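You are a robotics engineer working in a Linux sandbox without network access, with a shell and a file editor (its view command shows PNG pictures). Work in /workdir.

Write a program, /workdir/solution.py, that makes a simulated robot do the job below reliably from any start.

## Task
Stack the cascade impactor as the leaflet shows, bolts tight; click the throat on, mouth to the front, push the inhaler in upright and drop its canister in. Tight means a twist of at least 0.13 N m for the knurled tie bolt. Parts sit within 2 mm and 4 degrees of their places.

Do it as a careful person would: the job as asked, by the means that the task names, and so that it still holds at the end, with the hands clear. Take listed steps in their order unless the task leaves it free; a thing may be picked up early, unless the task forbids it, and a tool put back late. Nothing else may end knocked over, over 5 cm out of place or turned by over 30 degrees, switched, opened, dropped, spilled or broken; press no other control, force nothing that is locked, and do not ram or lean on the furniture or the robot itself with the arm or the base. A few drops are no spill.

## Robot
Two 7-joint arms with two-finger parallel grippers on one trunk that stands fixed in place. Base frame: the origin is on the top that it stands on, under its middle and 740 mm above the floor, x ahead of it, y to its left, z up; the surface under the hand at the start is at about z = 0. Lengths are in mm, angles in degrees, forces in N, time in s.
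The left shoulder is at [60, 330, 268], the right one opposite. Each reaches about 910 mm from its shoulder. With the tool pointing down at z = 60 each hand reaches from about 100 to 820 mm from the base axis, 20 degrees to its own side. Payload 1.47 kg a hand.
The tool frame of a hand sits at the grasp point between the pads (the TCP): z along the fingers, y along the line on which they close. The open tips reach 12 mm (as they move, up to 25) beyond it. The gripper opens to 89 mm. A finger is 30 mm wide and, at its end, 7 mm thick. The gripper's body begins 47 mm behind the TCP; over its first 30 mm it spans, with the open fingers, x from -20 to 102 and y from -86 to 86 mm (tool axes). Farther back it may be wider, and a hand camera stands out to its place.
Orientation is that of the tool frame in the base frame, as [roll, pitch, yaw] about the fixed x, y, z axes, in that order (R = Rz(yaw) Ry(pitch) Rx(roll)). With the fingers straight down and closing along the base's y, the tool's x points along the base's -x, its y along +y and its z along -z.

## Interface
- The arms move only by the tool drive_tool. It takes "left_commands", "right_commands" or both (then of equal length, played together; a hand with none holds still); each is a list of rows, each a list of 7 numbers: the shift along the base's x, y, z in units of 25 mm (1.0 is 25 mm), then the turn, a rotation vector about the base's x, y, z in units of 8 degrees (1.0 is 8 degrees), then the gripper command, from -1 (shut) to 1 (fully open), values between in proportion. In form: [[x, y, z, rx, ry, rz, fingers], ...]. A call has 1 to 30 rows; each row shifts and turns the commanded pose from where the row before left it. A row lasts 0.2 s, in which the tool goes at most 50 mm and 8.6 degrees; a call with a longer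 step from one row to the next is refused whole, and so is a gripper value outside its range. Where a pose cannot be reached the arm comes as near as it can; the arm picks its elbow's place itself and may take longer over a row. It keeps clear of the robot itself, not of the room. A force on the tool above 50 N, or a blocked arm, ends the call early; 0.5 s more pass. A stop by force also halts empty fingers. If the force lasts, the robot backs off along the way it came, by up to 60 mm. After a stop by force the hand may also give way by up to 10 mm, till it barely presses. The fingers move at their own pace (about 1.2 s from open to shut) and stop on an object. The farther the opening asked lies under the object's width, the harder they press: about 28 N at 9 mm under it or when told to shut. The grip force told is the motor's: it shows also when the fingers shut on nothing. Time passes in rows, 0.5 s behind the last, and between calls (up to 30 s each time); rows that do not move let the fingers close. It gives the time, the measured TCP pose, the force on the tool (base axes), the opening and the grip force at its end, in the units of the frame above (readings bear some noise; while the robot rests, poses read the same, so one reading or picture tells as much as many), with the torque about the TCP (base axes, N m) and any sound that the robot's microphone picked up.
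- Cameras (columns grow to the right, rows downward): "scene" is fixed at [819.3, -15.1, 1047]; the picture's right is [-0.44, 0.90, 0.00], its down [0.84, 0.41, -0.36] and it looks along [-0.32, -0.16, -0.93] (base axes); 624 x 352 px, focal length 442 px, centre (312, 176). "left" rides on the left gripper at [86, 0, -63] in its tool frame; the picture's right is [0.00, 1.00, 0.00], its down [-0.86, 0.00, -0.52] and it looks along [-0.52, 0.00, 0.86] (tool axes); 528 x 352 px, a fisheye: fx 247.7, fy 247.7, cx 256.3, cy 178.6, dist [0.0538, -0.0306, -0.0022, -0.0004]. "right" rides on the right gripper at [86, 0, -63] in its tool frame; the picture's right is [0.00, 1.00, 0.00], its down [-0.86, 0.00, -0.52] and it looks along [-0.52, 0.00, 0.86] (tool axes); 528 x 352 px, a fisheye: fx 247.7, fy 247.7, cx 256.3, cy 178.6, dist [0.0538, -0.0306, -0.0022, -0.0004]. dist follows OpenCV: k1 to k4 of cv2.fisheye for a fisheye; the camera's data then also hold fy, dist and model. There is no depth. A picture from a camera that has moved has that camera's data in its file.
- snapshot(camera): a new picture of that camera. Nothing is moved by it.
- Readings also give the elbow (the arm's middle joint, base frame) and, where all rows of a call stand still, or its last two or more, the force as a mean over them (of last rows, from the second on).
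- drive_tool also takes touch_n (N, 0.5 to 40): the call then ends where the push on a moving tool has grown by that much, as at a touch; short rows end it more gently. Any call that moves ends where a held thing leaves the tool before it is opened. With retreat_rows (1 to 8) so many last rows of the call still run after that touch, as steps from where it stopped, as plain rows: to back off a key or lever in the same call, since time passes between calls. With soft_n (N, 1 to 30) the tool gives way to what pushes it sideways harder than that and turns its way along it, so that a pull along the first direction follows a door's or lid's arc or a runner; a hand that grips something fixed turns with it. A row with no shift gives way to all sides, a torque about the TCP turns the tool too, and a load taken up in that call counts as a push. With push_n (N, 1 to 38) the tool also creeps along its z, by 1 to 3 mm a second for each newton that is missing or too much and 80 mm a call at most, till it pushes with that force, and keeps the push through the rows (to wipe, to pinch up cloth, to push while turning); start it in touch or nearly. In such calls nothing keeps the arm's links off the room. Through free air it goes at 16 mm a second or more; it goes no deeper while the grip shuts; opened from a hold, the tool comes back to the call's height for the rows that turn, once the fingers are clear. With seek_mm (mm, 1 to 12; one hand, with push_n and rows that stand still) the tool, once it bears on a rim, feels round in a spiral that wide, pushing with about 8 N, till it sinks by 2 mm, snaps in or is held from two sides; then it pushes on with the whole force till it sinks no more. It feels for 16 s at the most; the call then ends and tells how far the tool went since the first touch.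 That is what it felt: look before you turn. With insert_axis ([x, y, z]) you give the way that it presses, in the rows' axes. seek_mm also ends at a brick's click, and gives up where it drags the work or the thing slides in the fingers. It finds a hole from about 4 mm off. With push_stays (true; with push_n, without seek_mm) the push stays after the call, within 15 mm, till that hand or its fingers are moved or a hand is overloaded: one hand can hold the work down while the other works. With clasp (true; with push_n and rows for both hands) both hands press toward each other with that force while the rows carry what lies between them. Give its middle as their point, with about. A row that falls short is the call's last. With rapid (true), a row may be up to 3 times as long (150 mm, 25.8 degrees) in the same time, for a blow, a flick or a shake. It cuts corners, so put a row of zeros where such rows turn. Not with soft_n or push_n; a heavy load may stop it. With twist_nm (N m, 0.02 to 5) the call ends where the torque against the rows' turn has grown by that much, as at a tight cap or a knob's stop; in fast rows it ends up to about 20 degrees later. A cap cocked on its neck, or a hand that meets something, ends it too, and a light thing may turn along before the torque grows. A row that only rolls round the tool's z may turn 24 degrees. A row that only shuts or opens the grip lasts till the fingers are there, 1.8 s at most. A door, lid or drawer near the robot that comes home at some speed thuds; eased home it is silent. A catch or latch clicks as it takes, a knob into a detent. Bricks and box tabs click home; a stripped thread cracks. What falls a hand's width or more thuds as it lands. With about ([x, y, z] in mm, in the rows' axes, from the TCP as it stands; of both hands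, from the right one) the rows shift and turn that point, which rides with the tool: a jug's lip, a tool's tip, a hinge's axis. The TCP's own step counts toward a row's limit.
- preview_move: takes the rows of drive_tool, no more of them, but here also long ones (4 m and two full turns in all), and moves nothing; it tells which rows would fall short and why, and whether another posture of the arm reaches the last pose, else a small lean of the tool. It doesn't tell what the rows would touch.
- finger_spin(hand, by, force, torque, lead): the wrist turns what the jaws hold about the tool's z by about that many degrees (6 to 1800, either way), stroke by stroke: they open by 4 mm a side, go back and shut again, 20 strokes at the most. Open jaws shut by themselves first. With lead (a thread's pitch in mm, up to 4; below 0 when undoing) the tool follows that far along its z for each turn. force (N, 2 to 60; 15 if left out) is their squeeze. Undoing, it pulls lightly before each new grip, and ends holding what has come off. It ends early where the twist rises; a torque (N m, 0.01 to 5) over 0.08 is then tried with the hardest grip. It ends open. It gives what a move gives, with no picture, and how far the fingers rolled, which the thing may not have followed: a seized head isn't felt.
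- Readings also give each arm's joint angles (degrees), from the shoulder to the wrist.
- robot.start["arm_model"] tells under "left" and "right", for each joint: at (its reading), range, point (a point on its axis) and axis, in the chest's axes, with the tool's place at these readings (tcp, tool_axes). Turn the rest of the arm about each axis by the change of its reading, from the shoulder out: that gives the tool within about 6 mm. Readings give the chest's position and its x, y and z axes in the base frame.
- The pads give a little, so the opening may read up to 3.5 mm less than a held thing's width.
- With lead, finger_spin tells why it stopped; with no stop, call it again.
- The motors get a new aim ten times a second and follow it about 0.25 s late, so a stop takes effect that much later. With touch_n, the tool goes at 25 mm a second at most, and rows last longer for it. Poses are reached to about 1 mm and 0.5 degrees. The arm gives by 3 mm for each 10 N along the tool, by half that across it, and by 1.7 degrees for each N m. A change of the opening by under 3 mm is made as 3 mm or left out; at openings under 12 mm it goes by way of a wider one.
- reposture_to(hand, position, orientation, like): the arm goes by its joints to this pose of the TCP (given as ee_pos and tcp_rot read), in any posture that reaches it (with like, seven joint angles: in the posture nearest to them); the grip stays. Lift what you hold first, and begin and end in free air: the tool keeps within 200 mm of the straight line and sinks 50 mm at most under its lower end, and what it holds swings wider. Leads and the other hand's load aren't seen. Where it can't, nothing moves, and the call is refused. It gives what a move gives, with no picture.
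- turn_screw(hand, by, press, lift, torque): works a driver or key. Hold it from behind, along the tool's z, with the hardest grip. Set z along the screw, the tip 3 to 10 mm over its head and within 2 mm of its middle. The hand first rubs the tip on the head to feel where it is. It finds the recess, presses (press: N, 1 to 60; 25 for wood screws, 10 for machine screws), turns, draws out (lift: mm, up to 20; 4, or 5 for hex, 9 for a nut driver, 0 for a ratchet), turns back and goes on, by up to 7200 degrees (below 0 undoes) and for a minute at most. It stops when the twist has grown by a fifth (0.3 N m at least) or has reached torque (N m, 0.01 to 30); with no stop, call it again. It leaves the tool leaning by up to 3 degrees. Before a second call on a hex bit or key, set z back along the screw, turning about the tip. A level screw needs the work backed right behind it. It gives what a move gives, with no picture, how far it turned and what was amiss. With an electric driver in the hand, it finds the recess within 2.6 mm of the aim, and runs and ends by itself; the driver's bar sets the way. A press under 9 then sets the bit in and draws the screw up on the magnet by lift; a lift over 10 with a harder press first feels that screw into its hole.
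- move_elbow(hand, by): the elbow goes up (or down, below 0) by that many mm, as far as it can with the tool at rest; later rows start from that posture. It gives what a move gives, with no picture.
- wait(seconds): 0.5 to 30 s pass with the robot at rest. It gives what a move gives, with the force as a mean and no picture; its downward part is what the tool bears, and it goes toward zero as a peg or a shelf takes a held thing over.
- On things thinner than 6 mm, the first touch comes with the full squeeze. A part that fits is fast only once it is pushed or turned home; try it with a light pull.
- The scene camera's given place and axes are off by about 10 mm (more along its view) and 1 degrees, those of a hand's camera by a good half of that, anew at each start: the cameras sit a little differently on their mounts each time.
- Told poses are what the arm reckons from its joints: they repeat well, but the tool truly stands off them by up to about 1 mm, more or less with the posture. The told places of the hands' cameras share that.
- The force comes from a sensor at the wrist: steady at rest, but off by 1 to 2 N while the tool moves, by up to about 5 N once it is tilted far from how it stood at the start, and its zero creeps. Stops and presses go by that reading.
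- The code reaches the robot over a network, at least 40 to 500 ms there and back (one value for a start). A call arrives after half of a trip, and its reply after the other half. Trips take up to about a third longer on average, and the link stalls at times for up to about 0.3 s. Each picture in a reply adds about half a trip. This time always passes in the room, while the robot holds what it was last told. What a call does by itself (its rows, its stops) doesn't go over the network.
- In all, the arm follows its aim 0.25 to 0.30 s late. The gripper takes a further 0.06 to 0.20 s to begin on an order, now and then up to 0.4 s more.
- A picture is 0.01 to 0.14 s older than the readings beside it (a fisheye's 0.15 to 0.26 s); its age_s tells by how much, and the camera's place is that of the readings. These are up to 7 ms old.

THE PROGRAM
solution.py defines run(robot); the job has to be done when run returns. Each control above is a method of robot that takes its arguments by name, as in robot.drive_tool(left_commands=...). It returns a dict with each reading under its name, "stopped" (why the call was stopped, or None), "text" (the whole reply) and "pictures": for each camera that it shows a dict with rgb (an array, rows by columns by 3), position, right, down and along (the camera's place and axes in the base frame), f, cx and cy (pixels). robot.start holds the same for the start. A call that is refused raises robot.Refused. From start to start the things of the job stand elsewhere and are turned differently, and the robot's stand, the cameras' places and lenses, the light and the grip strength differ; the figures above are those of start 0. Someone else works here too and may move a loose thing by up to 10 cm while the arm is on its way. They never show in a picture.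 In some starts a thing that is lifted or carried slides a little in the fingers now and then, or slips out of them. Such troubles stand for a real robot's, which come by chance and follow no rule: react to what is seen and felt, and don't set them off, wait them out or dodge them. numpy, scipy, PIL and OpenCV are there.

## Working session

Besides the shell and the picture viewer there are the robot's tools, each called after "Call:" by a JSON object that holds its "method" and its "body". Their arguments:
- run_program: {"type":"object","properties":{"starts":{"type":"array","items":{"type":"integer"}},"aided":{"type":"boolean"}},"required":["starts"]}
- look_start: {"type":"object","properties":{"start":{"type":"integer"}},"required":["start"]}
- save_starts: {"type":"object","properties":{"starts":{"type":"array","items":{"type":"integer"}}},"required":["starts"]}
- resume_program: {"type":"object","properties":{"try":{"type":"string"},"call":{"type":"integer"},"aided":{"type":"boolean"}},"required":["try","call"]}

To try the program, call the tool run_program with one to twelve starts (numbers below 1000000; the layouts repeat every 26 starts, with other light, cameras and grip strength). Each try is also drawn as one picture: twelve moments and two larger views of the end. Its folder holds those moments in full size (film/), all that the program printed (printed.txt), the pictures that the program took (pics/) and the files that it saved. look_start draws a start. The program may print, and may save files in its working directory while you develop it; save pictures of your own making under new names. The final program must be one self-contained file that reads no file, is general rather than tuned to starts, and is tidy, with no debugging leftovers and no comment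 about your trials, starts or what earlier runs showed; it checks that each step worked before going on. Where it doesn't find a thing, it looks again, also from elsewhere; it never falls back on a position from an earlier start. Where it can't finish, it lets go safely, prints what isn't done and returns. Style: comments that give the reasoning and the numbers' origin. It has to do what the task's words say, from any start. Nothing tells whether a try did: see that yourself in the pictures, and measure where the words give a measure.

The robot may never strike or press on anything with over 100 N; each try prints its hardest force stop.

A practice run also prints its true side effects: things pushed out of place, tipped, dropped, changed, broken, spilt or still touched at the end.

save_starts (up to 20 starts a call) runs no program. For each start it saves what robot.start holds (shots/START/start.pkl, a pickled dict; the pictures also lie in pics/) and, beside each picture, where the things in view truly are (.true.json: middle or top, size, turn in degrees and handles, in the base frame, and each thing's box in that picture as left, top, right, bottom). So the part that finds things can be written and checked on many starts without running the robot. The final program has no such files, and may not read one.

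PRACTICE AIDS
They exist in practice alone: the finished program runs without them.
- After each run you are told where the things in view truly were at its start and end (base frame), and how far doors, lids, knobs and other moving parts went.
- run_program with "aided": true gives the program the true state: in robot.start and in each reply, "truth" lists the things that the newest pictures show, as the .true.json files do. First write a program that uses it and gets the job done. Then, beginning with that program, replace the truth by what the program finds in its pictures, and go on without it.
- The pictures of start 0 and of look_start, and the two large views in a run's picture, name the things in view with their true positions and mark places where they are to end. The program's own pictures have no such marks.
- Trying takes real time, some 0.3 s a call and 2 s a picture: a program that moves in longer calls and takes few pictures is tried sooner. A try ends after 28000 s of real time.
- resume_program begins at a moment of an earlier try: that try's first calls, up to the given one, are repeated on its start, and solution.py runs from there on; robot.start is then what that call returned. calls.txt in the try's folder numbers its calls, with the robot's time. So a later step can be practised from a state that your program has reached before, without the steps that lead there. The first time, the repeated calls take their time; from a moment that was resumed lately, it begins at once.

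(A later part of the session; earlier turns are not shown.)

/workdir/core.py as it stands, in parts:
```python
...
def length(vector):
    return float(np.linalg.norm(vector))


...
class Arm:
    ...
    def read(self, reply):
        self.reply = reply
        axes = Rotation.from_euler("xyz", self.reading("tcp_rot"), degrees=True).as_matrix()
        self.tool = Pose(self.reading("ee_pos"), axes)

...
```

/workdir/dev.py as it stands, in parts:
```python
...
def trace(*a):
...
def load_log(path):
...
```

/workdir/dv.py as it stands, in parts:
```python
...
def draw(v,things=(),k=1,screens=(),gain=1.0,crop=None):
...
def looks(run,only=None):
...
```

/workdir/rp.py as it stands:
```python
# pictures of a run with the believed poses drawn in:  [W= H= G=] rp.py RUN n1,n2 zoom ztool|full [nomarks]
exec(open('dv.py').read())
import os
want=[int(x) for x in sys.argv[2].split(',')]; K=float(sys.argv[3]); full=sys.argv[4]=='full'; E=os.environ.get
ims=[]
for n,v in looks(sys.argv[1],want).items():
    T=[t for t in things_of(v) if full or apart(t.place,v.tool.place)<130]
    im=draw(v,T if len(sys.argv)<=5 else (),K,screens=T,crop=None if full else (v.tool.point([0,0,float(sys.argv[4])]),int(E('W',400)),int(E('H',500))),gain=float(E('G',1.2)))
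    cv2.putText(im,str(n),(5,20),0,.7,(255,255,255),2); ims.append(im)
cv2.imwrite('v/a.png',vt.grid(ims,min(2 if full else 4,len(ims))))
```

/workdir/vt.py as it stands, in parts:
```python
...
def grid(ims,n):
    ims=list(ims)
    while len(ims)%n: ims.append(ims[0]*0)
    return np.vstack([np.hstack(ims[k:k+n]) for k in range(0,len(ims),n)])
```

```bash
cd /workdir; awk '/search/{n=0} /candidate/{if(++n>4) next} !/candidate/{n=0} {print}' runs/036_start107/trace.txt | grep -v located | cut -c1-200 | head -150
```

```text
[0 0] large [0.8  0.56 0.81 0.88]
[12 28]    elbow left [ 23.  42.  32.  70. -22.  74. -78.] [ 28.  40.  22.  70. -15.  72. -81.] None
[17 36] calibrated left [-7.47 -3.56  3.97 -0.57 -0.28 -0.42] [0.83 0.84 0.84 0.84 0.84 0.84 0.84] [ 545.  -105.8    0. ] -16.58
[17 36]    then [-7.72 -4.54  3.5  -0.8  -0.23 -0.3 ] [ 545.03 -105.53    0.  ] [ 545.03 -105.83    0.  ]
[17 36] leaflet [ 344. -326.    0.] 0.00 [ 326. -324.    0.] 0.00 0.79
[34 79]    elbow right [-15.  29.  45. 111. -27.  50. -71.] [  6.  23.  21. 112. -11.  47. -82.] None
[35 79] calibrated right [ 1.73 -2.36 -2.15 -0.18  0.4   0.31] [0.85 0.85 0.85 0.85 0.85 0.85 0.85] [ 545.11 -105.36    0.  ] -16.45
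[35 79]    then [ 1.76 -2.46 -1.93 -0.22  0.39  0.31] [ 545.25 -105.23    0.  ] [ 545.02 -105.52    0.  ]
[35 79] leaflet [ 344. -326.    0.] 0.00 [ 330. -328.    0.] 0.00 0.86
[35 79] DROP cone
[35 79] plan cone left toll 0 take 9 goal 0 total 10 lean 0 0 roll -50 -50 54 [448.73  69.94   8.  ] tilt 0 0
[39 104]    see cone [ 0.49 -0.69  0.  ] -0.04 0.90
[41 106]    see cone [-0.29 -0.26  0.  ] -0.13 0.89
[46 113]    gripped 54.00 26.90 [ 0.27 -0.33  0.5 ]
[47 113]    see cone [-0.08 -0.28  0.  ] 0.00 0.90
[49 119]    elbow left [108.  33. -72. 116.  26.  38.  27.] [ 84.  16. -43. 117.  -7.  35.  49.] None
[51 122] search cone [512.1  -26.42   0.  ]
[53 127]    elbow left [ 57. -38. -52. 117. -29.  88.  68.] [ 27. -23. -34. 119. -13.  81.  52.] None
[59 140]    candidate [ 529.73 -195.1    21.04] tilt 100 yaw -88 0.69 106 275 21.04 -16.37
[59 140]    candidate [ 531.53 -209.07    6.4 ] tilt 94 yaw -81 0.64 98 241 6.40 -39.25
[59 140]    candidate [ 543.15 -202.77   17.6 ] tilt 89 yaw -84 0.59 98 264 17.60 -23.00
[59 140]    candidate [ 517.13 -197.65   16.85] tilt 101 yaw -87 0.58 109 288 16.85 -19.49
[65 183]    elbow right [  2.  27.  40. 106. -21.  55. -95.] [  9.  25.  31. 106. -16.  54. -99.] None
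[66 183]    candidate [509.7   -4.56  17.53] tilt 170 yaw 61 0.47 169 343 17.53 -9.15
[66 183]    candidate [510.72 -12.11  29.73] tilt 177 yaw 28 0.41 153 341 29.73 -2.73
[66 183]    candidate [508.09  -7.42  14.42] tilt 174 yaw 164 0.41 152 348 14.42 -12.60
[66 183]    candidate [505.79  -3.64  27.36] tilt 139 yaw 139 0.40 163 380 27.36 -3.61
[66 183] search cone [ 540. -140.    0.]
[72 208]    candidate [507.77  -4.28  23.34] tilt 157 yaw 98 0.65 308 351 23.34 -2.52
[72 208]    candidate [505.85  -4.2   24.75] tilt 150 yaw 124 0.61 283 350 24.75 -4.05
[72 208]    candidate [ 535.7  -211.47   15.68] tilt 98 yaw -90 0.59 211 456 15.68 -31.04
[72 208]    candidate [505.26  -5.22  23.67] tilt 154 yaw 135 0.58 188 317 23.67 -10.69
[79 253]    elbow right [ -9.  33.  54. 105. -32.  58. -88.] [  23.   22.   16.  106.   -8.   53. -104.] None
[80 253]    candidate [507.99  -6.56  14.74] tilt 175 yaw 89 0.45 157 344 14.74 -11.16
[80 253]    candidate [508.17 -13.04  27.47] tilt 177 yaw 157 0.44 151 349 27.47 -5.43
[80 253]    candidate [507.85  -7.12  14.  ] tilt 175 yaw 129 0.41 157 350 14.00 -12.18
[80 253]    candidate [507.81  -6.91  14.21] tilt 173 yaw 157 0.40 163 352 14.21 -13.05
[80 253] search cone [540. 140.   0.]
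[87 280]    candidate [516.18   3.95  39.85] tilt 135 yaw 65 0.47 185 359 39.85 -9.63
[87 280]    candidate [550.01 -16.22  23.03] tilt 99 yaw -118 0.45 168 412 23.03 -8.73
[87 280]    candidate [553.34 -19.37  26.12] tilt 90 yaw -119 0.44 178 434 26.12 -2.84
[87 280]    candidate [657.26  66.23  50.66] tilt 89 yaw 6 0.43 118 367 50.66 -23.88
[95 328] found cone [509.48  -5.06  20.78] 168.71 -223.97
[95 328] TRUTH ([508.0, -5.0, 22.0], 'yaw', -133.0, 'tilt', 157, [-16.0, 61.0])
[95 328] plan cone right toll 1 take 10 goal 68 total 81 lean -9 70 roll 10 -88 54 [314.24  79.1   54.6 ] tilt 169 90
[97 350]    see cone [ 0.42 -0.41  0.08] 0.63 0.48
[97 350] search cone [507.17  -7.78   0.  ]
[103 365]    candidate [ 531.1 -200.4   16.9] tilt 93 yaw -88 0.68 105 246 16.90 -24.85
[103 365]    candidate [ 534.81 -193.68   19.93] tilt 94 yaw -84 0.59 104 234 19.93 -19.45
[103 365]    candidate [ 517.96 -194.16   22.88] tilt 92 yaw -88 0.58 101 249 22.88 -16.67
[103 365]    candidate [ 541.54 -197.78   23.51] tilt 85 yaw -86 0.58 102 259 23.51 -18.35
[109 406] search cone [ 540. -140.    0.]
[115 435]    candidate [507.75  -4.12  23.47] tilt 157 yaw 99 0.65 313 350 23.47 -3.29
[115 435]    candidate [505.77  -4.6   23.87] tilt 154 yaw 124 0.62 288 350 23.87 -4.86
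[115 435]    candidate [505.33  -4.94  23.94] tilt 153 yaw 137 0.61 171 320 23.94 -11.54
[115 435]    candidate [505.43  -4.95  23.98] tilt 153 yaw 137 0.60 175 316 23.98 -11.41
[122 479]    elbow right [ -2.  29.  45. 105. -24.  56. -93.] [  6.  26.  36. 106. -19.  54. -96.] None
[123 479]    candidate [508.33  -6.05  15.13] tilt 174 yaw 91 0.45 164 345 15.13 -10.67
[123 479]    candidate [508.57 -10.32  26.88] tilt 172 yaw 109 0.44 145 334 26.88 1.48
[123 479]    candidate [508.65  -7.37  13.6 ] tilt 176 yaw 106 0.41 155 347 13.60 -12.19
[123 479]    candidate [505.43  -4.44  27.25] tilt 142 yaw 139 0.40 164 380 27.25 -2.65
[123 479] search cone [540. 140.   0.]
[130 514]    candidate [552.77 -20.89  24.73] tilt 88 yaw -121 0.46 203 431 24.73 -7.22
[130 514]    candidate [554.13 -14.53  30.44] tilt 93 yaw -114 0.46 170 430 30.44 -2.86
[130 514]    candidate [511.39  -5.19  17.52] tilt 165 yaw 33 0.44 236 318 17.52 -10.64
[130 514]    candidate [657.21  66.51  51.69] tilt 89 yaw 6 0.43 120 368 51.69 -21.99
[138 562] search cone [ 300. -140.    0.]
[144 594]    elbow right [ 87. -45. -34. 141. -24.  79. -82.] [ 60. -37. -15. 142.  -9.  74. -97.] None
[145 594]    candidate [ 475.26 -171.53   36.3 ] tilt 90 yaw 73 0.53 153 567 36.30 -10.96
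[145 594]    candidate [ 475.55 -171.65   36.44] tilt 90 yaw 73 0.52 147 562 36.44 -10.52
[145 594]    candidate [ 399.4  -278.19   30.92] tilt 93 yaw -180 0.52 227 515 30.92 -23.18
[145 594]    candidate [ 400.18 -294.55   16.74] tilt 93 yaw -180 0.51 218 473 16.74 -31.51
[145 594] search cone [300. 140.   0.]
[152 636]    elbow left [ 95. -48. -39. 140. -28.  82. -77.] [ 69. -38. -21. 142. -13.  75. -93.] None
[153 636]    candidate [392.56 187.44   6.77] tilt 88 yaw 7 0.55 222 474 -1.23 -67.79
[153 636]    candidate [390.02 186.31  11.74] tilt 87 yaw 3 0.55 179 469 3.74 -62.48
[153 636]    candidate [392.87 159.35  17.18] tilt 82 yaw 4 0.54 175 439 9.18 -57.28
[153 636]    candidate [391.42 154.71  16.25] tilt 85 yaw 1 0.54 166 468 16.25 -57.64
[153 636] search cone [ 540. -420.    0.]
[155 671]    elbow left [ 46. -30. -47. 118. -22.  85. -86.] [ 25. -23. -33. 118. -12.  81. -95.] None
[161 682]    candidate [ 655.06 -303.43   15.09] tilt 96 yaw 3 0.51 124 420 15.09 -23.61
[161 682]    candidate [ 533.39 -462.87   21.86] tilt 87 yaw 93 0.50 175 530 13.86 -21.52
[161 682]    candidate [ 529.84 -462.11   18.22] tilt 81 yaw 90 0.50 204 550 10.22 -35.15
[161 682]    candidate [ 658.32 -287.03   15.55] tilt 89 yaw 0 0.50 174 476 15.55 -24.58
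[161 682] search cone [540. 420.   0.]
[163 716]    elbow right [ 100.   33. -131.  118.   25.   86.   84.] [ 130.   21. -152.  118.   10.   81.   98.] None
[169 726]    candidate [643.64 248.64  64.4 ] tilt 97 yaw 6 0.47 142 420 64.40 8.19
[169 726]    candidate [643.03 253.76  63.54] tilt 96 yaw 7 0.46 144 426 63.54 7.92
[169 726]    candidate [537.79 279.6   15.22] tilt 84 yaw -84 0.46 185 479 15.22 -13.58
[169 726]    candidate [459.11 234.62  79.82] tilt 90 yaw 175 0.46 171 294 71.82 -75.23
[182 810] search cone [ 300. -420.    0.]
[189 855]    candidate [ 408.84 -340.08   12.27] tilt 89 yaw -0 0.56 182 436 4.27 -31.74
[189 855]    candidate [ 408.84 -340.48   12.31] tilt 89 yaw -0 0.56 179 433 4.31 -31.71
[189 855]    candidate [ 401.86 -357.88   19.28] tilt 93 yaw 1 0.54 117 429 19.28 -25.99
[189 855]    candidate [ 402.1  -358.14   19.66] tilt 92 yaw 1 0.53 122 438 19.66 -25.27
[189 855] search cone [300. 420.   0.]
[192 881]    elbow left [ 15. -55. -28. 148. -23.  84. 131.] [ -8. -48. -12. 148.  -9.  79. 116.] None
[195 886]    elbow left [ 24. -50. -32. 144. -24.  82.  26.] [  4. -43. -19. 145. -13.  77.  14.] None
[198 892]    elbow left [ 33. -58. -33. 147. -27.  87. -74.] [ -4. -47.  -9. 148.  -7.  79. -98.] None
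[199 892]    candidate [400.03 256.06  70.5 ] tilt 90 yaw 6 0.58 166 387 70.50 -77.90
[199 892]    candidate [400.03 255.62  69.38] tilt 89 yaw 6 0.58 160 383 69.38 -78.69
[199 892]    candidate [402.2  258.29  91.93] tilt 93 yaw 19 0.56 181 383 91.93 -55.10
[199 892]    candidate [402.17 255.38  88.34] tilt 90 yaw 21 0.55 175 376 88.34 -63.98
[199 892] TROUBLE Traceback (most recent call last):
  File "solution.py", line 2125, in _run
    J.install(part, seat, lambda arm, seat: J.feel_home(arm, seat, 4, beyond=6) < 5)
    ~~~~~~~~~^^^^^^^^^^^^^^^^^^^^^^^^^^^^^^^^^^^^^^^^^^^^^^^^^^^^^^^^^^^^^^^^^^^^^^^
  File "solution.py", line 1604, in install
    self.search(part, seat)
    ~~~~~~~~~~~^^^^^^^^^^^^
  File "solution.py", line 1299, in search
    raise Trouble(f"the {part.kind.name} was not found")
<run_path>.Trouble: the cone was not found
 ([508.0, -5.0, 22.0], 'yaw', -133.0, 'tilt', 157, [-16.0, 61.0])
[203 917] DROP canister
[203 917] plan canister left toll 0 take 9 goal 0 total 9 lean 0 0 roll 5 5 22.70 [539.91 155.11   8.  ] tilt 0 0
[206 923]    see canister [ 0.56 -0.42  0.  ] 0.00 0.93
[208 924]    see canister [0.06 0.2  0.  ] 0.00 0.86
[212 929]    gripped 22.80 27.40 [-0.53  0.   -0.37]
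[213 929]    see canister [-0.73  0.06  0.  ] 0.00 0.88
[215 935]    elbow left [ 23.  11.  16. 110. -25.  45.  60.] [ 23.  11.  16. 110. -25.  45.  60.] None
[217 938] search canister [568.33  13.8    0.  ]
[223 951]    elbow left [ -0.  31.  47.  79. -22.  80. -95.] [  7.  28.  37.  79. -16.  78. -98.] None
[224 951]    candidate [597.06  31.58  19.42] tilt 85 yaw -45 0.70 178 209 11.42 -56.10
[224 951]    candidate [597.9   30.82  19.14] tilt 95 yaw 136 0.66 188 207 11.14 -47.42
[224 951]    candidate [591.98  36.55  19.44] tilt 115 yaw 138 0.60 138 203 11.44 -66.83
[224 951]    candidate [589.65  39.12  18.36] tilt 101 yaw 135 0.58 124 181 10.36 -62.41
[226 967]    elbow left [  6.  39.  31.  88. -22.  59. -96.] [  12.   37.   23.   89.  -16.   58. -100.] None
[231 976]    candidate [597.64  30.47  18.69] tilt 91 yaw 135 0.63 163 205 10.69 -57.18
[231 976]    candidate [596.6   31.47  18.62] tilt 89 yaw -45 0.61 161 206 10.62 -56.12
[231 976]    candidate [595.04  34.3   21.44] tilt 102 yaw -49 0.53 129 204 13.44 -47.27
[231 976]    candidate [597.8   31.68  21.96] tilt 104 yaw 139 0.52 129 204 13.96 -45.85
[231 976] found canister [598.12  30.48  20.06] 90.77 -44.64
[231 976] TRUTH ([597.0, 31.0, 19.0], 'yaw', 45.0, 'tilt', 91, [3.0, 36.0])
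[231 976] plan canister right toll 26 take 58 goal 8 total 69 lean -21 70 roll 101 -91 22.70 [330. 100.   0.] tilt 91 0
[234 993]    elbow right [ 171.  -47. -119.  101.  -76.   59.  -49.] [ 175.  -42. -127.  102.  -71.   54.  -50.] None
[235 993]    see canister [0.03 0.01 2.39] 2.26 0.80
[237 994]    see canister None None 0
[237 994] search canister [615.71  13.12   0.  ]
[239 1002]    elbow right [ 72. -51. -56. 115. -40.  97. -66.] [   2.  -19.  -14.  119.   -5.   80. -100.] None
[245 1015]    candidate [596.73  31.78  18.6 ] tilt 85 yaw -45 0.71 179 207 10.60 -57.80
[245 1015]    candidate [596.7   31.71  18.51] tilt 84 yaw -45 0.70 179 209 10.51 -58.18
[245 1015]    candidate [597.7   30.73  18.81] tilt 92 yaw 137 0.66 199 216 10.81 -57.74
[245 1015]    candidate [596.71  31.72  18.52] tilt 84 yaw -45 0.63 180 210 10.52 -58.24
[251 1036] found canister [596.73  31.39  19.9 ] 89.41 -224.86
[251 1036] TRUTH ([597.0, 31.0, 19.0], 'yaw', 45.0, 'tilt', 91, [3.0, 36.0])
[251 1036] plan canister left toll 29 take 59 goal 8 total 69 lean -19 70 roll -15 -100 22.70 [540. 130.   8.] tilt 89 0
[253 1047]    see canister [-0.02 -0.07  1.72] -0.70 0.88
[255 1049]    see canister [ 0.01 -0.07 -0.53] 0.22 0.91
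[258 1054]    gripped 22.50 27.60 [-0.21  0.49 -0.24]
```

View /workdir/runs/036_start107/film.png

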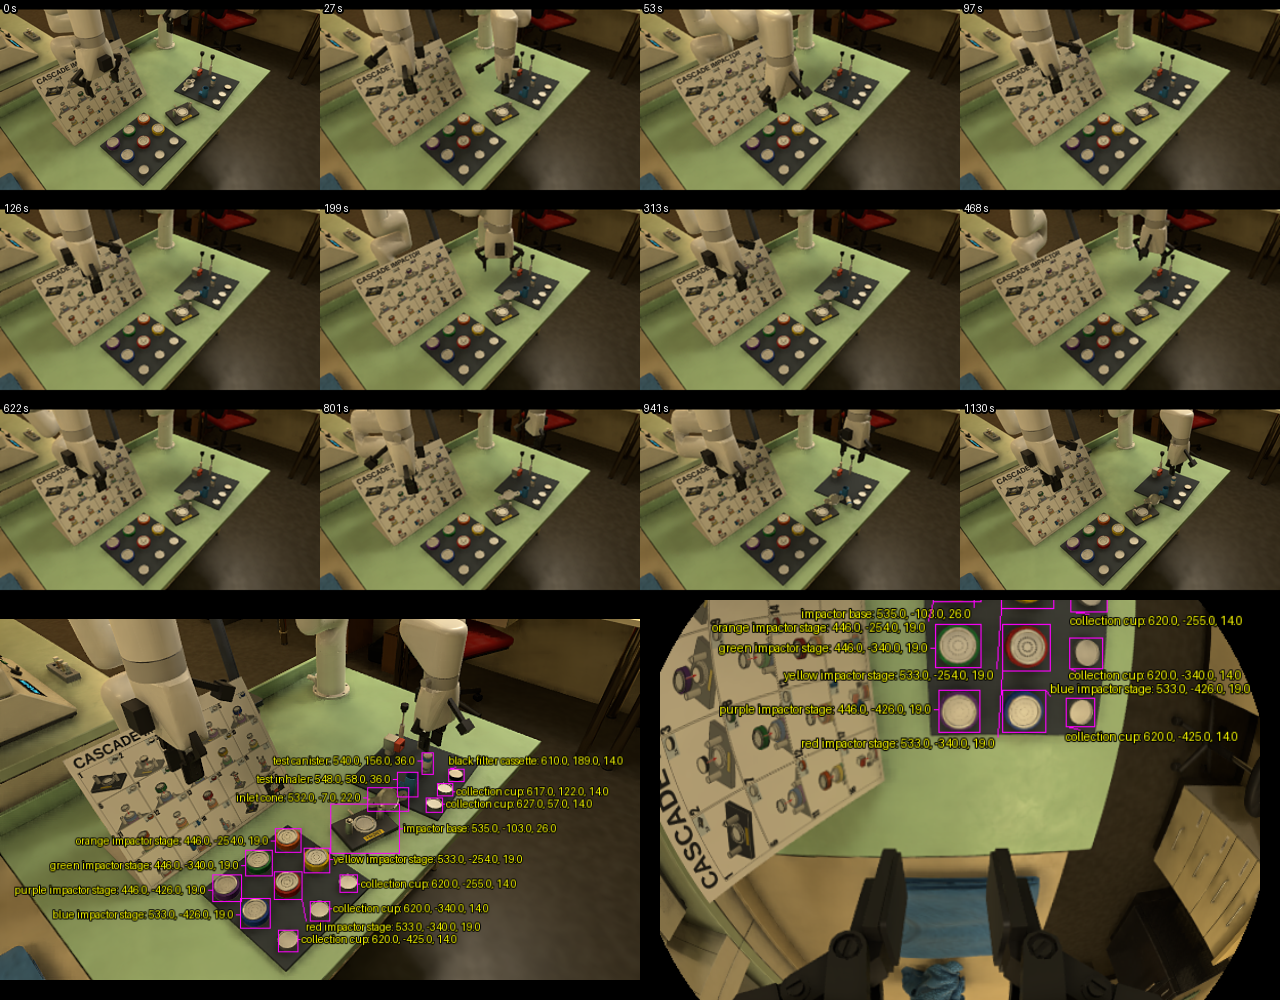

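```bash
cd /workdir; cat > tr.sh <<'EOF'
#!/bin/bash
# tr.sh RUN from to [candidates]
awk -v a=${2:-0} -v b=${3:-99999} -v k=${4:-2} '{split(substr($1,2),x," "); if ($1 ~ /^\[[0-9]+$/) m=x[1]+0} m<a||m>b{next} /located|elbow|leaflet/{next} /candidate/{if(++n>k) next} !/candidate/{n=0} {print}' runs/$1/trace.txt | cut -c1-190
EOF
chmod +x tr.sh; ./tr.sh 036_start107 258 | head -40; ./tr.sh 036_start111 30 9999 0;  ./tr.sh 036_start109 30 9999 1 | head -120
```

```text
[258 1054]    gripped 22.50 27.60 [-0.21  0.49 -0.24]
[259 1054]    see canister [ 0.   -0.18 -0.07] 0.00 0.92
[263 1064]    stop stopped in row 8 (left hand): touch None 22.50
[263 1064]    set down [ 0.08 -0.41  1.82] [0.5 0.1 0. ] [ -19.4   59.2   23.4   82.9   36.7   85.5 -137.6]
[265 1067] search canister [540. 130.   0.]
[271 1080]    candidate [539.52 130.    34.42] tilt 0 yaw 0 0.92 193 206 26.42 -0.76
[271 1080]    candidate [539.54 130.01  34.45] tilt 0 yaw 18 0.86 195 207 26.45 -0.73
[277 1105] found canister [539.3  129.96  35.1 ] 0.00 -0.01
[277 1105] TRUTH ([540.0, 130.0, 36.0], 'yaw', -101.0, 'tilt', 0, [8.0, 63.0])
[277 1105] plan canister left toll 0 take 9 goal 0 total 9 lean 0 0 roll -7 5 22.70 [539.91 155.11   8.  ] tilt 0 0
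[279 1113]    see canister [ 0.68 -0.25  0.  ] 0.00 0.89
[281 1115]    see canister [-0.25 -0.12 -0.  ] 0.00 0.89
[285 1120]    gripped 22.80 28.30 [ 0.27 -0.18 -0.07]
[286 1120]    see canister [-0.16  0.18 -0.  ] 0.00 0.85
[288 1122]    see canister [-0.22  0.04 -0.  ] 0.00 0.87
[292 1127]    stop stopped in row 6 (left hand): touch None 22.80
[292 1127]    felt [0.76 0.48 0.24] [0.1 0.4 0.1]
[295 1129]    see canister [1.22 0.99 0.  ] 0.00 0.91
[295 1129]    seated [0.92 1.27 0.  ]
[295 1129] RECOVERED ([540.0, 156.0, 36.0], 'yaw', -91.0, 'tilt', 0, [8.0, 63.0]) [539.91 155.11  35.1 ]
[36 80] calibrated right [-1.43 -5.75 -0.65 -0.31 -0.    0.12] [0.81 0.81 0.81 0.81 0.8  0.81 0.81] [ 503.44 -104.02    0.  ] 11.86
[36 80]    then [-1.47 -6.84 -0.81 -0.61  0.01  0.15] [ 503.43 -104.29    0.  ] [ 503.47 -103.8     0.  ]
[36 80] DROP canister
[36 80] plan canister left toll 0 take 9 goal 0 total 9 lean 0 0 roll 4 4 22.70 [555.8  160.28   8.  ] tilt 0 0
[39 104]    see canister [0.21 0.06 0.  ] 0.00 0.87
[41 106]    see canister [-0.48 -0.03  0.  ] 0.00 0.90
[46 111]    gripped 22.90 27.90 [-0.24  0.    0.43]
[47 111]    see canister [-0.16 -0.36  0.  ] 0.00 0.74
[51 118] search canister [551.43  17.93   0.  ]
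[65 158] found canister [504.02   3.1   12.31] 88.16 9.56
[65 158] TRUTH ([504.0, 4.0, 12.0], 'yaw', 99.0, 'tilt', 90, [-2.0, 25.0])
[65 158] plan canister left toll 19 take 30 goal 3 total 35 lean -38 50 roll -133 -85 22.70 [600. -80.   0.] tilt 88 0
[70 174]    see canister [-0.07  0.06  2.14] -0.62 0.80
[72 176]    see canister [ 0.01  0.1  -0.22] 0.38 0.73
[77 182]    gripped 22.30 28.30 [-0.08 -0.35 -0.85]
[78 182]    see canister [-0.   -0.04  0.  ] 0.00 0.72
[81 190]    stop stopped in row 9 (left hand): touch None 22.30
[81 190]    set down [ 1.74 -0.15  1.62] [0.5 0.  1. ] [  10.3   65.    19.1   59.8   34.    70.2 -115.4]
[83 193] search canister [600. -80.   0.]
[98 236] found canister [601.82 -79.9   27.1 ] 0.00 -0.01
[98 236] TRUTH ([602.0, -79.0, 28.0], 'yaw', 161.0, 'tilt', 0, [0.0, 55.0])
[98 236] plan canister right toll 1 take 10 goal 0 total 10 lean 6 6 roll 5 0 22.70 [555.8  160.28   8.  ] tilt 0 0
[100 244]    see canister [ 0.91  0.95 -0.  ] 0.00 0.76
[102 245]    see canister [ 0.   -0.08  0.  ] 0.00 0.70
[105 249]    gripped 22.90 28.00 [ 0.25 -0.15  0.3 ]
[106 249]    see canister [-0.09 -0.72  0.  ] 0.00 0.75
[109 256]    see canister [-0.08  0.16  0.  ] 0.00 0.88
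[113 261]    stop stopped in row 9 (right hand): touch None 22.90
[113 261]    felt [-0.24 -0.08 -0.65] [-0.4 -0.3  0.3]
[116 263]    see canister [-0.02 -0.34  0.  ] 0.00 0.90
[116 263]    seated [ 0.07 -0.34  0.  ]
[116 263] RECOVERED ([555.0, 160.0, 36.0], 'yaw', 176.0, 'tilt', 0, [8.0, 63.0]) [555.8  160.28  35.1 ]
[116 263] DROP throat
[116 263] plan throat
[116 263] plan throat left toll 6 take 15 goal 0 total 15 lean 0 0 roll -66 -66 51 [438.1  177.49   8.  ] tilt 0 0
[119 274]    see throat [-0.14 -0.58  0.  ] 0.85 0.90
[121 276]    see throat [-0.16  0.19  0.  ] -0.25 0.86
[126 283]    gripped 51.10 27.20 [ 0.91  0.9  -0.18]
[127 283]    see throat [ 1.15 -0.01  0.  ] 0.00 0.83
[131 291] search throat [505.39  16.27   0.  ]
[34 92] calibrated right [-2.38  1.46 -4.21 -0.78  0.5  -0.11] [0.86 0.86 0.86 0.86 0.86 0.86 0.86] [ 547.21 -113.36    0.  ] 1.07
[34 92]    then [-2.48  0.97 -4.35 -0.92  0.53 -0.1 ] [ 547.27 -113.28    0.  ] [ 547.18 -113.37    0.  ]
[34 92] DROP bolt
[34 92] plan bolt left toll 0 take 2 goal 0 total 2 lean 0 0 roll 60 -0 21.80 [427.43 234.24   8.  ] tilt 0 0
[37 116]    see bolt [-0.34 -0.08  0.  ] 0.00 0.91
[39 118]    see bolt [ 0.2  -0.01  0.  ] 0.00 0.90
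[43 124]    gripped 22.10 28.10 [-0.29  0.45  0.52]
[44 124]    see bolt [-0.27 -0.3   0.  ] 0.00 0.90
[46 132]    stop None thud 33.70
[47 133] search bolt [543.07  49.22   0.  ]
[53 148]    candidate [541.3  248.1   33.87] tilt 89 yaw 178 0.72 102 154 25.87 -103.78
[73 254] found bolt [413.32  32.6   52.49] 152.09 35.37
[73 254] TRUTH None
[73 254] plan bolt left toll 17 take 26 goal 62 total 92 lean -22 40 roll -100 -121 5 [330.1  10.   10.6] tilt 152 90
[76 277]    see bolt [-1.24  1.22 -0.67] 1.98 0.50
[76 277] search bolt [435.96  49.31   0.  ]
[82 291]    candidate [529.63 227.26  59.2 ] tilt 88 yaw 178 0.68 107 205 51.20 -77.83
[88 335] found bolt [444.16  32.96  26.39] 104.80 14.42
[88 335] TRUTH None
[88 335] plan bolt left toll 5 take 16 goal 60 total 79 lean 5 20 roll -122 -113 21.80 [300.1  40.   10.6] tilt 105 90
[90 346]    see bolt [ 0.05 -0.44  0.19] -0.57 0.78
[92 348]    see bolt [-0.02  0.26 -0.07] 0.34 0.73
[95 355]    gripped 22.10 27.70 [-0.94 -0.22  0.43]
[96 355]    see bolt [ 0.17 -0.31  0.63] 0.00 0.59
[100 364]    stop stopped in row 8 (left hand): touch None 22.10
[100 364]    set down [ 0.1  -0.38  0.75] [0.5 0.1 0.8] [   5.1    4.2   52.8  151.4   22.4   39.  -141.1]
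[102 367] search bolt [300.1  40.    0. ]
[111 386]    candidate [241.36  40.51   8.52] tilt 86 yaw 179 0.75 275 317 8.52 1.26
[117 413] found bolt [241.04  40.95   7.3 ] 85.91 -0.97
[117 413] TRUTH None
[117 413] plan bolt right toll 7 take 26 goal 0 total 28 lean -16 70 roll 109 -74 21.80 [427.43 234.24   8.  ] tilt 86 0
[122 439]    see bolt [ 0.04  0.89 -0.56] 0.29 0.94
[124 441]    see bolt [ 0.03  0.74 -0.43] 0.46 0.88
[127 447]    gripped 21.80 28.50 [-0.08 -0.16  0.23]
[128 447]    see bolt [ 0.02  0.72 -0.26] 0.00 0.95
[133 466]    see bolt [-0.02 -0.2   0.  ] 0.00 0.90
[135 468]    see bolt [-0.04  0.    0.  ] 0.00 0.95
[140 484]    stop stopped in row 17 (right hand): touch None 21.80
[140 484]    felt [-0.15 -0.06 -0.97] [-0.6  0.1 -0.2]
[143 486]    see bolt [-0.16 -3.19  0.  ] 0.00 0.79
[143 486]    seated [0.98 3.04 0.  ]
[143 486] RECOVERED None [427.43 234.24  68.1 ]
[143 486] DROP cone
[143 486] plan cone left toll 0 take 9 goal 0 total 10 lean 0 0 roll -55 -55 54 [449.9   74.99   8.  ] tilt 0 0
[148 503]    see cone [-0.24  0.39  0.  ] 0.20 0.88
[150 505]    see cone [ 0.04 -0.16  0.  ] -0.05 0.87
[154 513]    gripped 54.10 26.90 [0.41 0.59 0.3 ]
[155 513]    see cone [-0.    0.12  0.  ] 0.00 0.88
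[158 521] search cone [513.34 -26.61   0.  ]
[167 545]    candidate [551.16 -20.64  18.96] tilt 1 yaw -248 0.72 571 670 18.96 -13.16
[174 590] found cone [551.12 -20.43  18.2 ] 0.00 -247.95
[174 590] TRUTH ([551.0, -19.0, 18.0], 'yaw', -158.0, 'tilt', 0, [0.0, 36.0])
[174 590] plan cone
[174 590] plan cone right toll 11 take 13 goal 1 total 13 lean 0 0 roll -66 62 30 [330. 100.   0.] tilt 0 0
[176 621]    see cone [-0.03 -0.25  0.  ] 0.20 0.91
[178 623]    see cone [ 0.01 -0.22  0.  ] 0.01 0.93
[181 628]    gripped 29.90 27.80 [-0.27  0.27  0.18]
[182 628]    see cone [-0.02  0.47 -0.  ] 0.00 0.87
[184 638]    stop stopped in row 8 (right hand): touch None 29.90
[184 638]    set down [-0.2  -0.39  0.3 ] [-0.5  0.2  0.4] [ 49.9  22.4   8.3 119.4  -5.7  38.7 -58.2]
[186 641] search cone [330. 100.   0.]
[193 661]    candidate [329.93  98.71  18.99] tilt 0 yaw 85 0.71 588 681 18.99 0.61
[199 706] found cone [329.87  99.    18.2 ] 0.00 85.63
[199 706] TRUTH ([330.0, 100.0, 18.0], 'yaw', -5.0, 'tilt', 0, [0.0, 36.0])
[199 706] plan cone left toll 1 take 11 goal 0 total 11 lean -6 -6 roll 36 -55 54 [449.9   74.99   8.  ] tilt 0 0
[201 717]    see cone [-0.27  0.14 -0.  ] 0.42 0.81
[203 719]    see cone [0.33 0.09 0.  ] -0.80 0.89
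[207 727]    gripped 54.10 27.00 [ 0.25 -0.49 -0.45]
[208 727]    see cone [-0.95 -0.33 -0.  ] 0.00 0.84
[210 732]    see cone [-0.02  0.    0.  ] 0.00 0.88
[214 738]    stop stopped in row 6 (left hand): touch None 54.10
[214 738]    felt [ 0.17 -0.86 -0.18] [0.  0.  0.5]
[217 741]    see cone [-0.31 -1.51  0.  ] 0.25 0.89
[217 741]    seated [-0.31 -1.51  0.  ]
[217 741] RECOVERED ([450.0, 74.0, 26.0], 'yaw', -88.0, 'tilt', 0, [8.0, 44.0]) [449.9   74.99  26.2 ]
[217 741] DROP inhaler
[217 741] plan inhaler left toll 0 take 12 goal 0 total 16 lean 0 0 roll -150 -150 28.30 [555.09  55.63   8.  ] tilt 0 0
[219 746]    see inhaler [-0.21  0.45  0.  ] 0.34 0.96
[221 748]    see inhaler [ 0.06 -0.11  0.  ] 0.33 0.93
[224 755]    gripped 28.60 27.90 [-0.12 -0.09  0.33]
[225 755]    see inhaler [-0.41 -0.1   0.  ] 0.00 0.92
[229 767] search inhaler [568.84 -36.77   0.  ]
[237 790]    candidate [440.68  16.69  11.3 ] tilt 89 yaw -173 0.69 141 382 3.30 -31.61
[237 790] search inhaler [ 540. -140.    0.]
[243 831]    candidate [667.6  -23.93  10.46] tilt 85 yaw -22 0.74 61 370 10.46 -6.24
[243 831] search inhaler [540. 140.   0.]
[251 876]    candidate [509.6  -17.05   6.97] tilt 75 yaw -95 0.84 157 408 6.97 -23.65
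[261 931] search inhaler [ 300. -140.    0.]
[269 956]    candidate [ 440.01 -257.18   14.39] tilt 88 yaw 92 0.68 116 195 -14.91 -39.12
[269 956] search inhaler [300. 140.   0.]
[278 992]    candidate [468.15 235.24  -1.72] tilt 80 yaw 91 0.72 66 251 -9.72 -141.05
[278 992] search inhaler [ 540. -420.    0.]
[285 1036]    candidate [ 673.95 -423.37    7.59] tilt 90 yaw 3 0.81 100 416 7.59 -17.42
[285 1036] search inhaler [540. 420.   0.]
[293 1075]    candidate [462.88 264.93  26.65] tilt 85 yaw 179 0.79 122 229 26.65 -121.15
[300 1105] search inhaler [ 300. -420.    0.]
[307 1138]    candidate [ 498.45 -424.23   43.78] tilt 93 yaw 112 0.67 88 205 35.78 -8.26
[316 1175] search inhaler [300. 420.   0.]
[323 1198]    candidate [437.41 273.99 137.89] tilt 91 yaw -178 0.72 160 315 137.89 107.65
[323 1198] TROUBLE Traceback (most recent call last):
  File "solution.py", line 2125, in _run
    J.install(part, seat, lambda arm, seat: J.feel_home(arm, seat, 4, beyond=6) < 5)
    ~~~~~~~~~^^^^^^^^^^^^^^^^^^^^^^^^^^^^^^^^^^^^^^^^^^^^^^^^^^^^^^^^^^^^^^^^^^^^^^^
  File "solution.py", line 1604, in install
    self.search(part, seat)
    ~~~~~~~~~~~^^^^^^^^^^^^
  File "solution.py", line 1299, in search
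    raise Trouble(f"the {part.kind.name} was not found")
<run_path>.Trouble: the inhaler was not found
 ([621.0, 7.0, 23.0], 'yaw', -79.0, 'tilt', 64, [-5.0, 52.0])
```

```bash
cd /workdir; cat > t46.py <<'EOF'
# crops round given points: t46.py RUN:n1,n2:x,y,z:halfsize ...
exec(open('dv.py').read())
ims=[]
for spec in sys.argv[1:]:
    run,ns,p,h=spec.split(':'); p=np.array([*map(float,p.split(','))])
    for n,v in looks(run,[int(x) for x in ns.split(',')]).items():
        im=draw(v,(),200/(float(h)*v.focal[0]/length(p-v.eye)),crop=(p,400,400),gain=1.15); cv2.putText(im,run[-3:]+' '+str(n),(5,20),0,.6,(255,255,255),2); ims.append(im)
cv2.imwrite('v/a.png',vt.grid(ims,min(4,len(ims))))
EOF
for r in 107 109 108 111; do python3 -c "
exec(open('dv.py').read())
print($r,[(d['n'],int(d['tool'][0][2])) for d in load_log('runs/036_start$r/looks.pkl') if d['n']>45 and d['n']<265])"; done
```

```text
107 [(47, 34), (55, 265), (57, 265), (59, 265), (61, 127), (63, 127), (66, 127), (68, 265), (70, 265), (72, 265), (75, 126), (77, 127), (80, 127), (83, 264), (85, 265), (87, 265), (91, 118), (93, 118), (95, 118), (97, 98), (99, 265), (101, 265), (103, 265), (105, 126), (107, 126), (109, 127), (111, 264), (113, 265), (115, 264), (118, 126), (120, 127), (123, 127), (126, 265), (128, 265), (130, 264), (134, 118), (136, 118), (138, 118), (140, 264), (142, 264), (145, 265), (148, 264), (150, 265), (153, 265), (157, 264), (159, 265), (161, 263), (165, 265), (167, 265), (169, 265), (172, 181), (174, 181), (176, 182), (178, 202), (180, 202), (182, 202), (185, 265), (187, 264), (189, 264), (193, 265), (196, 264), (199, 265), (206, 111), (208, 99), (213, 74), (219, 264), (221, 265), (224, 264), (227, 107), (229, 107), (231, 107), (235, 102), (237, 71), (241, 264), (243, 265), (245, 265), (247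, 106), (249, 106), (251, 105), (253, 103), (255, 71), (259, 46)]
109 [(49, 265), (51, 264), (53, 264), (56, 165), (58, 124), (60, 165), (62, 165), (64, 106), (66, 166), (69, 199), (71, 198), (73, 199), (76, 160), (78, 264), (80, 264), (82, 265), (84, 120), (86, 119), (88, 120), (90, 101), (92, 82), (96, 32), (105, 265), (108, 264), (111, 265), (113, 98), (115, 98), (117, 98), (122, 103), (124, 62), (128, 31), (133, 188), (135, 189), (143, 161), (148, 96), (150, 78), (155, 34), (163, 264), (165, 264), (167, 265), (169, 111), (172, 112), (174, 112), (176, 99), (178, 73), (182, 51), (189, 264), (191, 264), (193, 265), (195, 111), (197, 111), (199, 112), (201, 98), (203, 71), (208, 27), (210, 50), (217, 91), (219, 114), (221, 101), (225, 41), (233, 266), (235, 264), (237, 263), (239, 264), (241, 265), (243, 266), (246, 265), (248, 265), (251, 264), (255, 116), (258, 116), (261, 115), (263, 264)]
108 [(50, 264), (52, 264), (55, 265)]
111 [(47, 75), (53, 265), (55, 265), (57, 265), (59, 102), (61, 102), (65, 102), (70, 104), (72, 65), (78, 38), (87, 265), (89, 265), (91, 265), (93, 126), (95, 127), (98, 127), (100, 105), (102, 92), (106, 69), (109, 92), (116, 111), (119, 107), (121, 94), (127, 56), (133, 264), (135, 264), (138, 265)]
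```

```bash
cd /workdir; python3 t46.py 036_start107:70,61,63,66:508,-5,22:65 036_start107:224,227,229,231:597,31,19:36 036_start109:233,235,237,248:621,7,23:50; cp v/a.png v/b.png; python3 rp.py 036_start108 50,52,55 1.3 full n; cp v/a.png v/c.png; python3 rp.py 036_start111 133,135,138 1.3 full n
```

```text
(no output)
```

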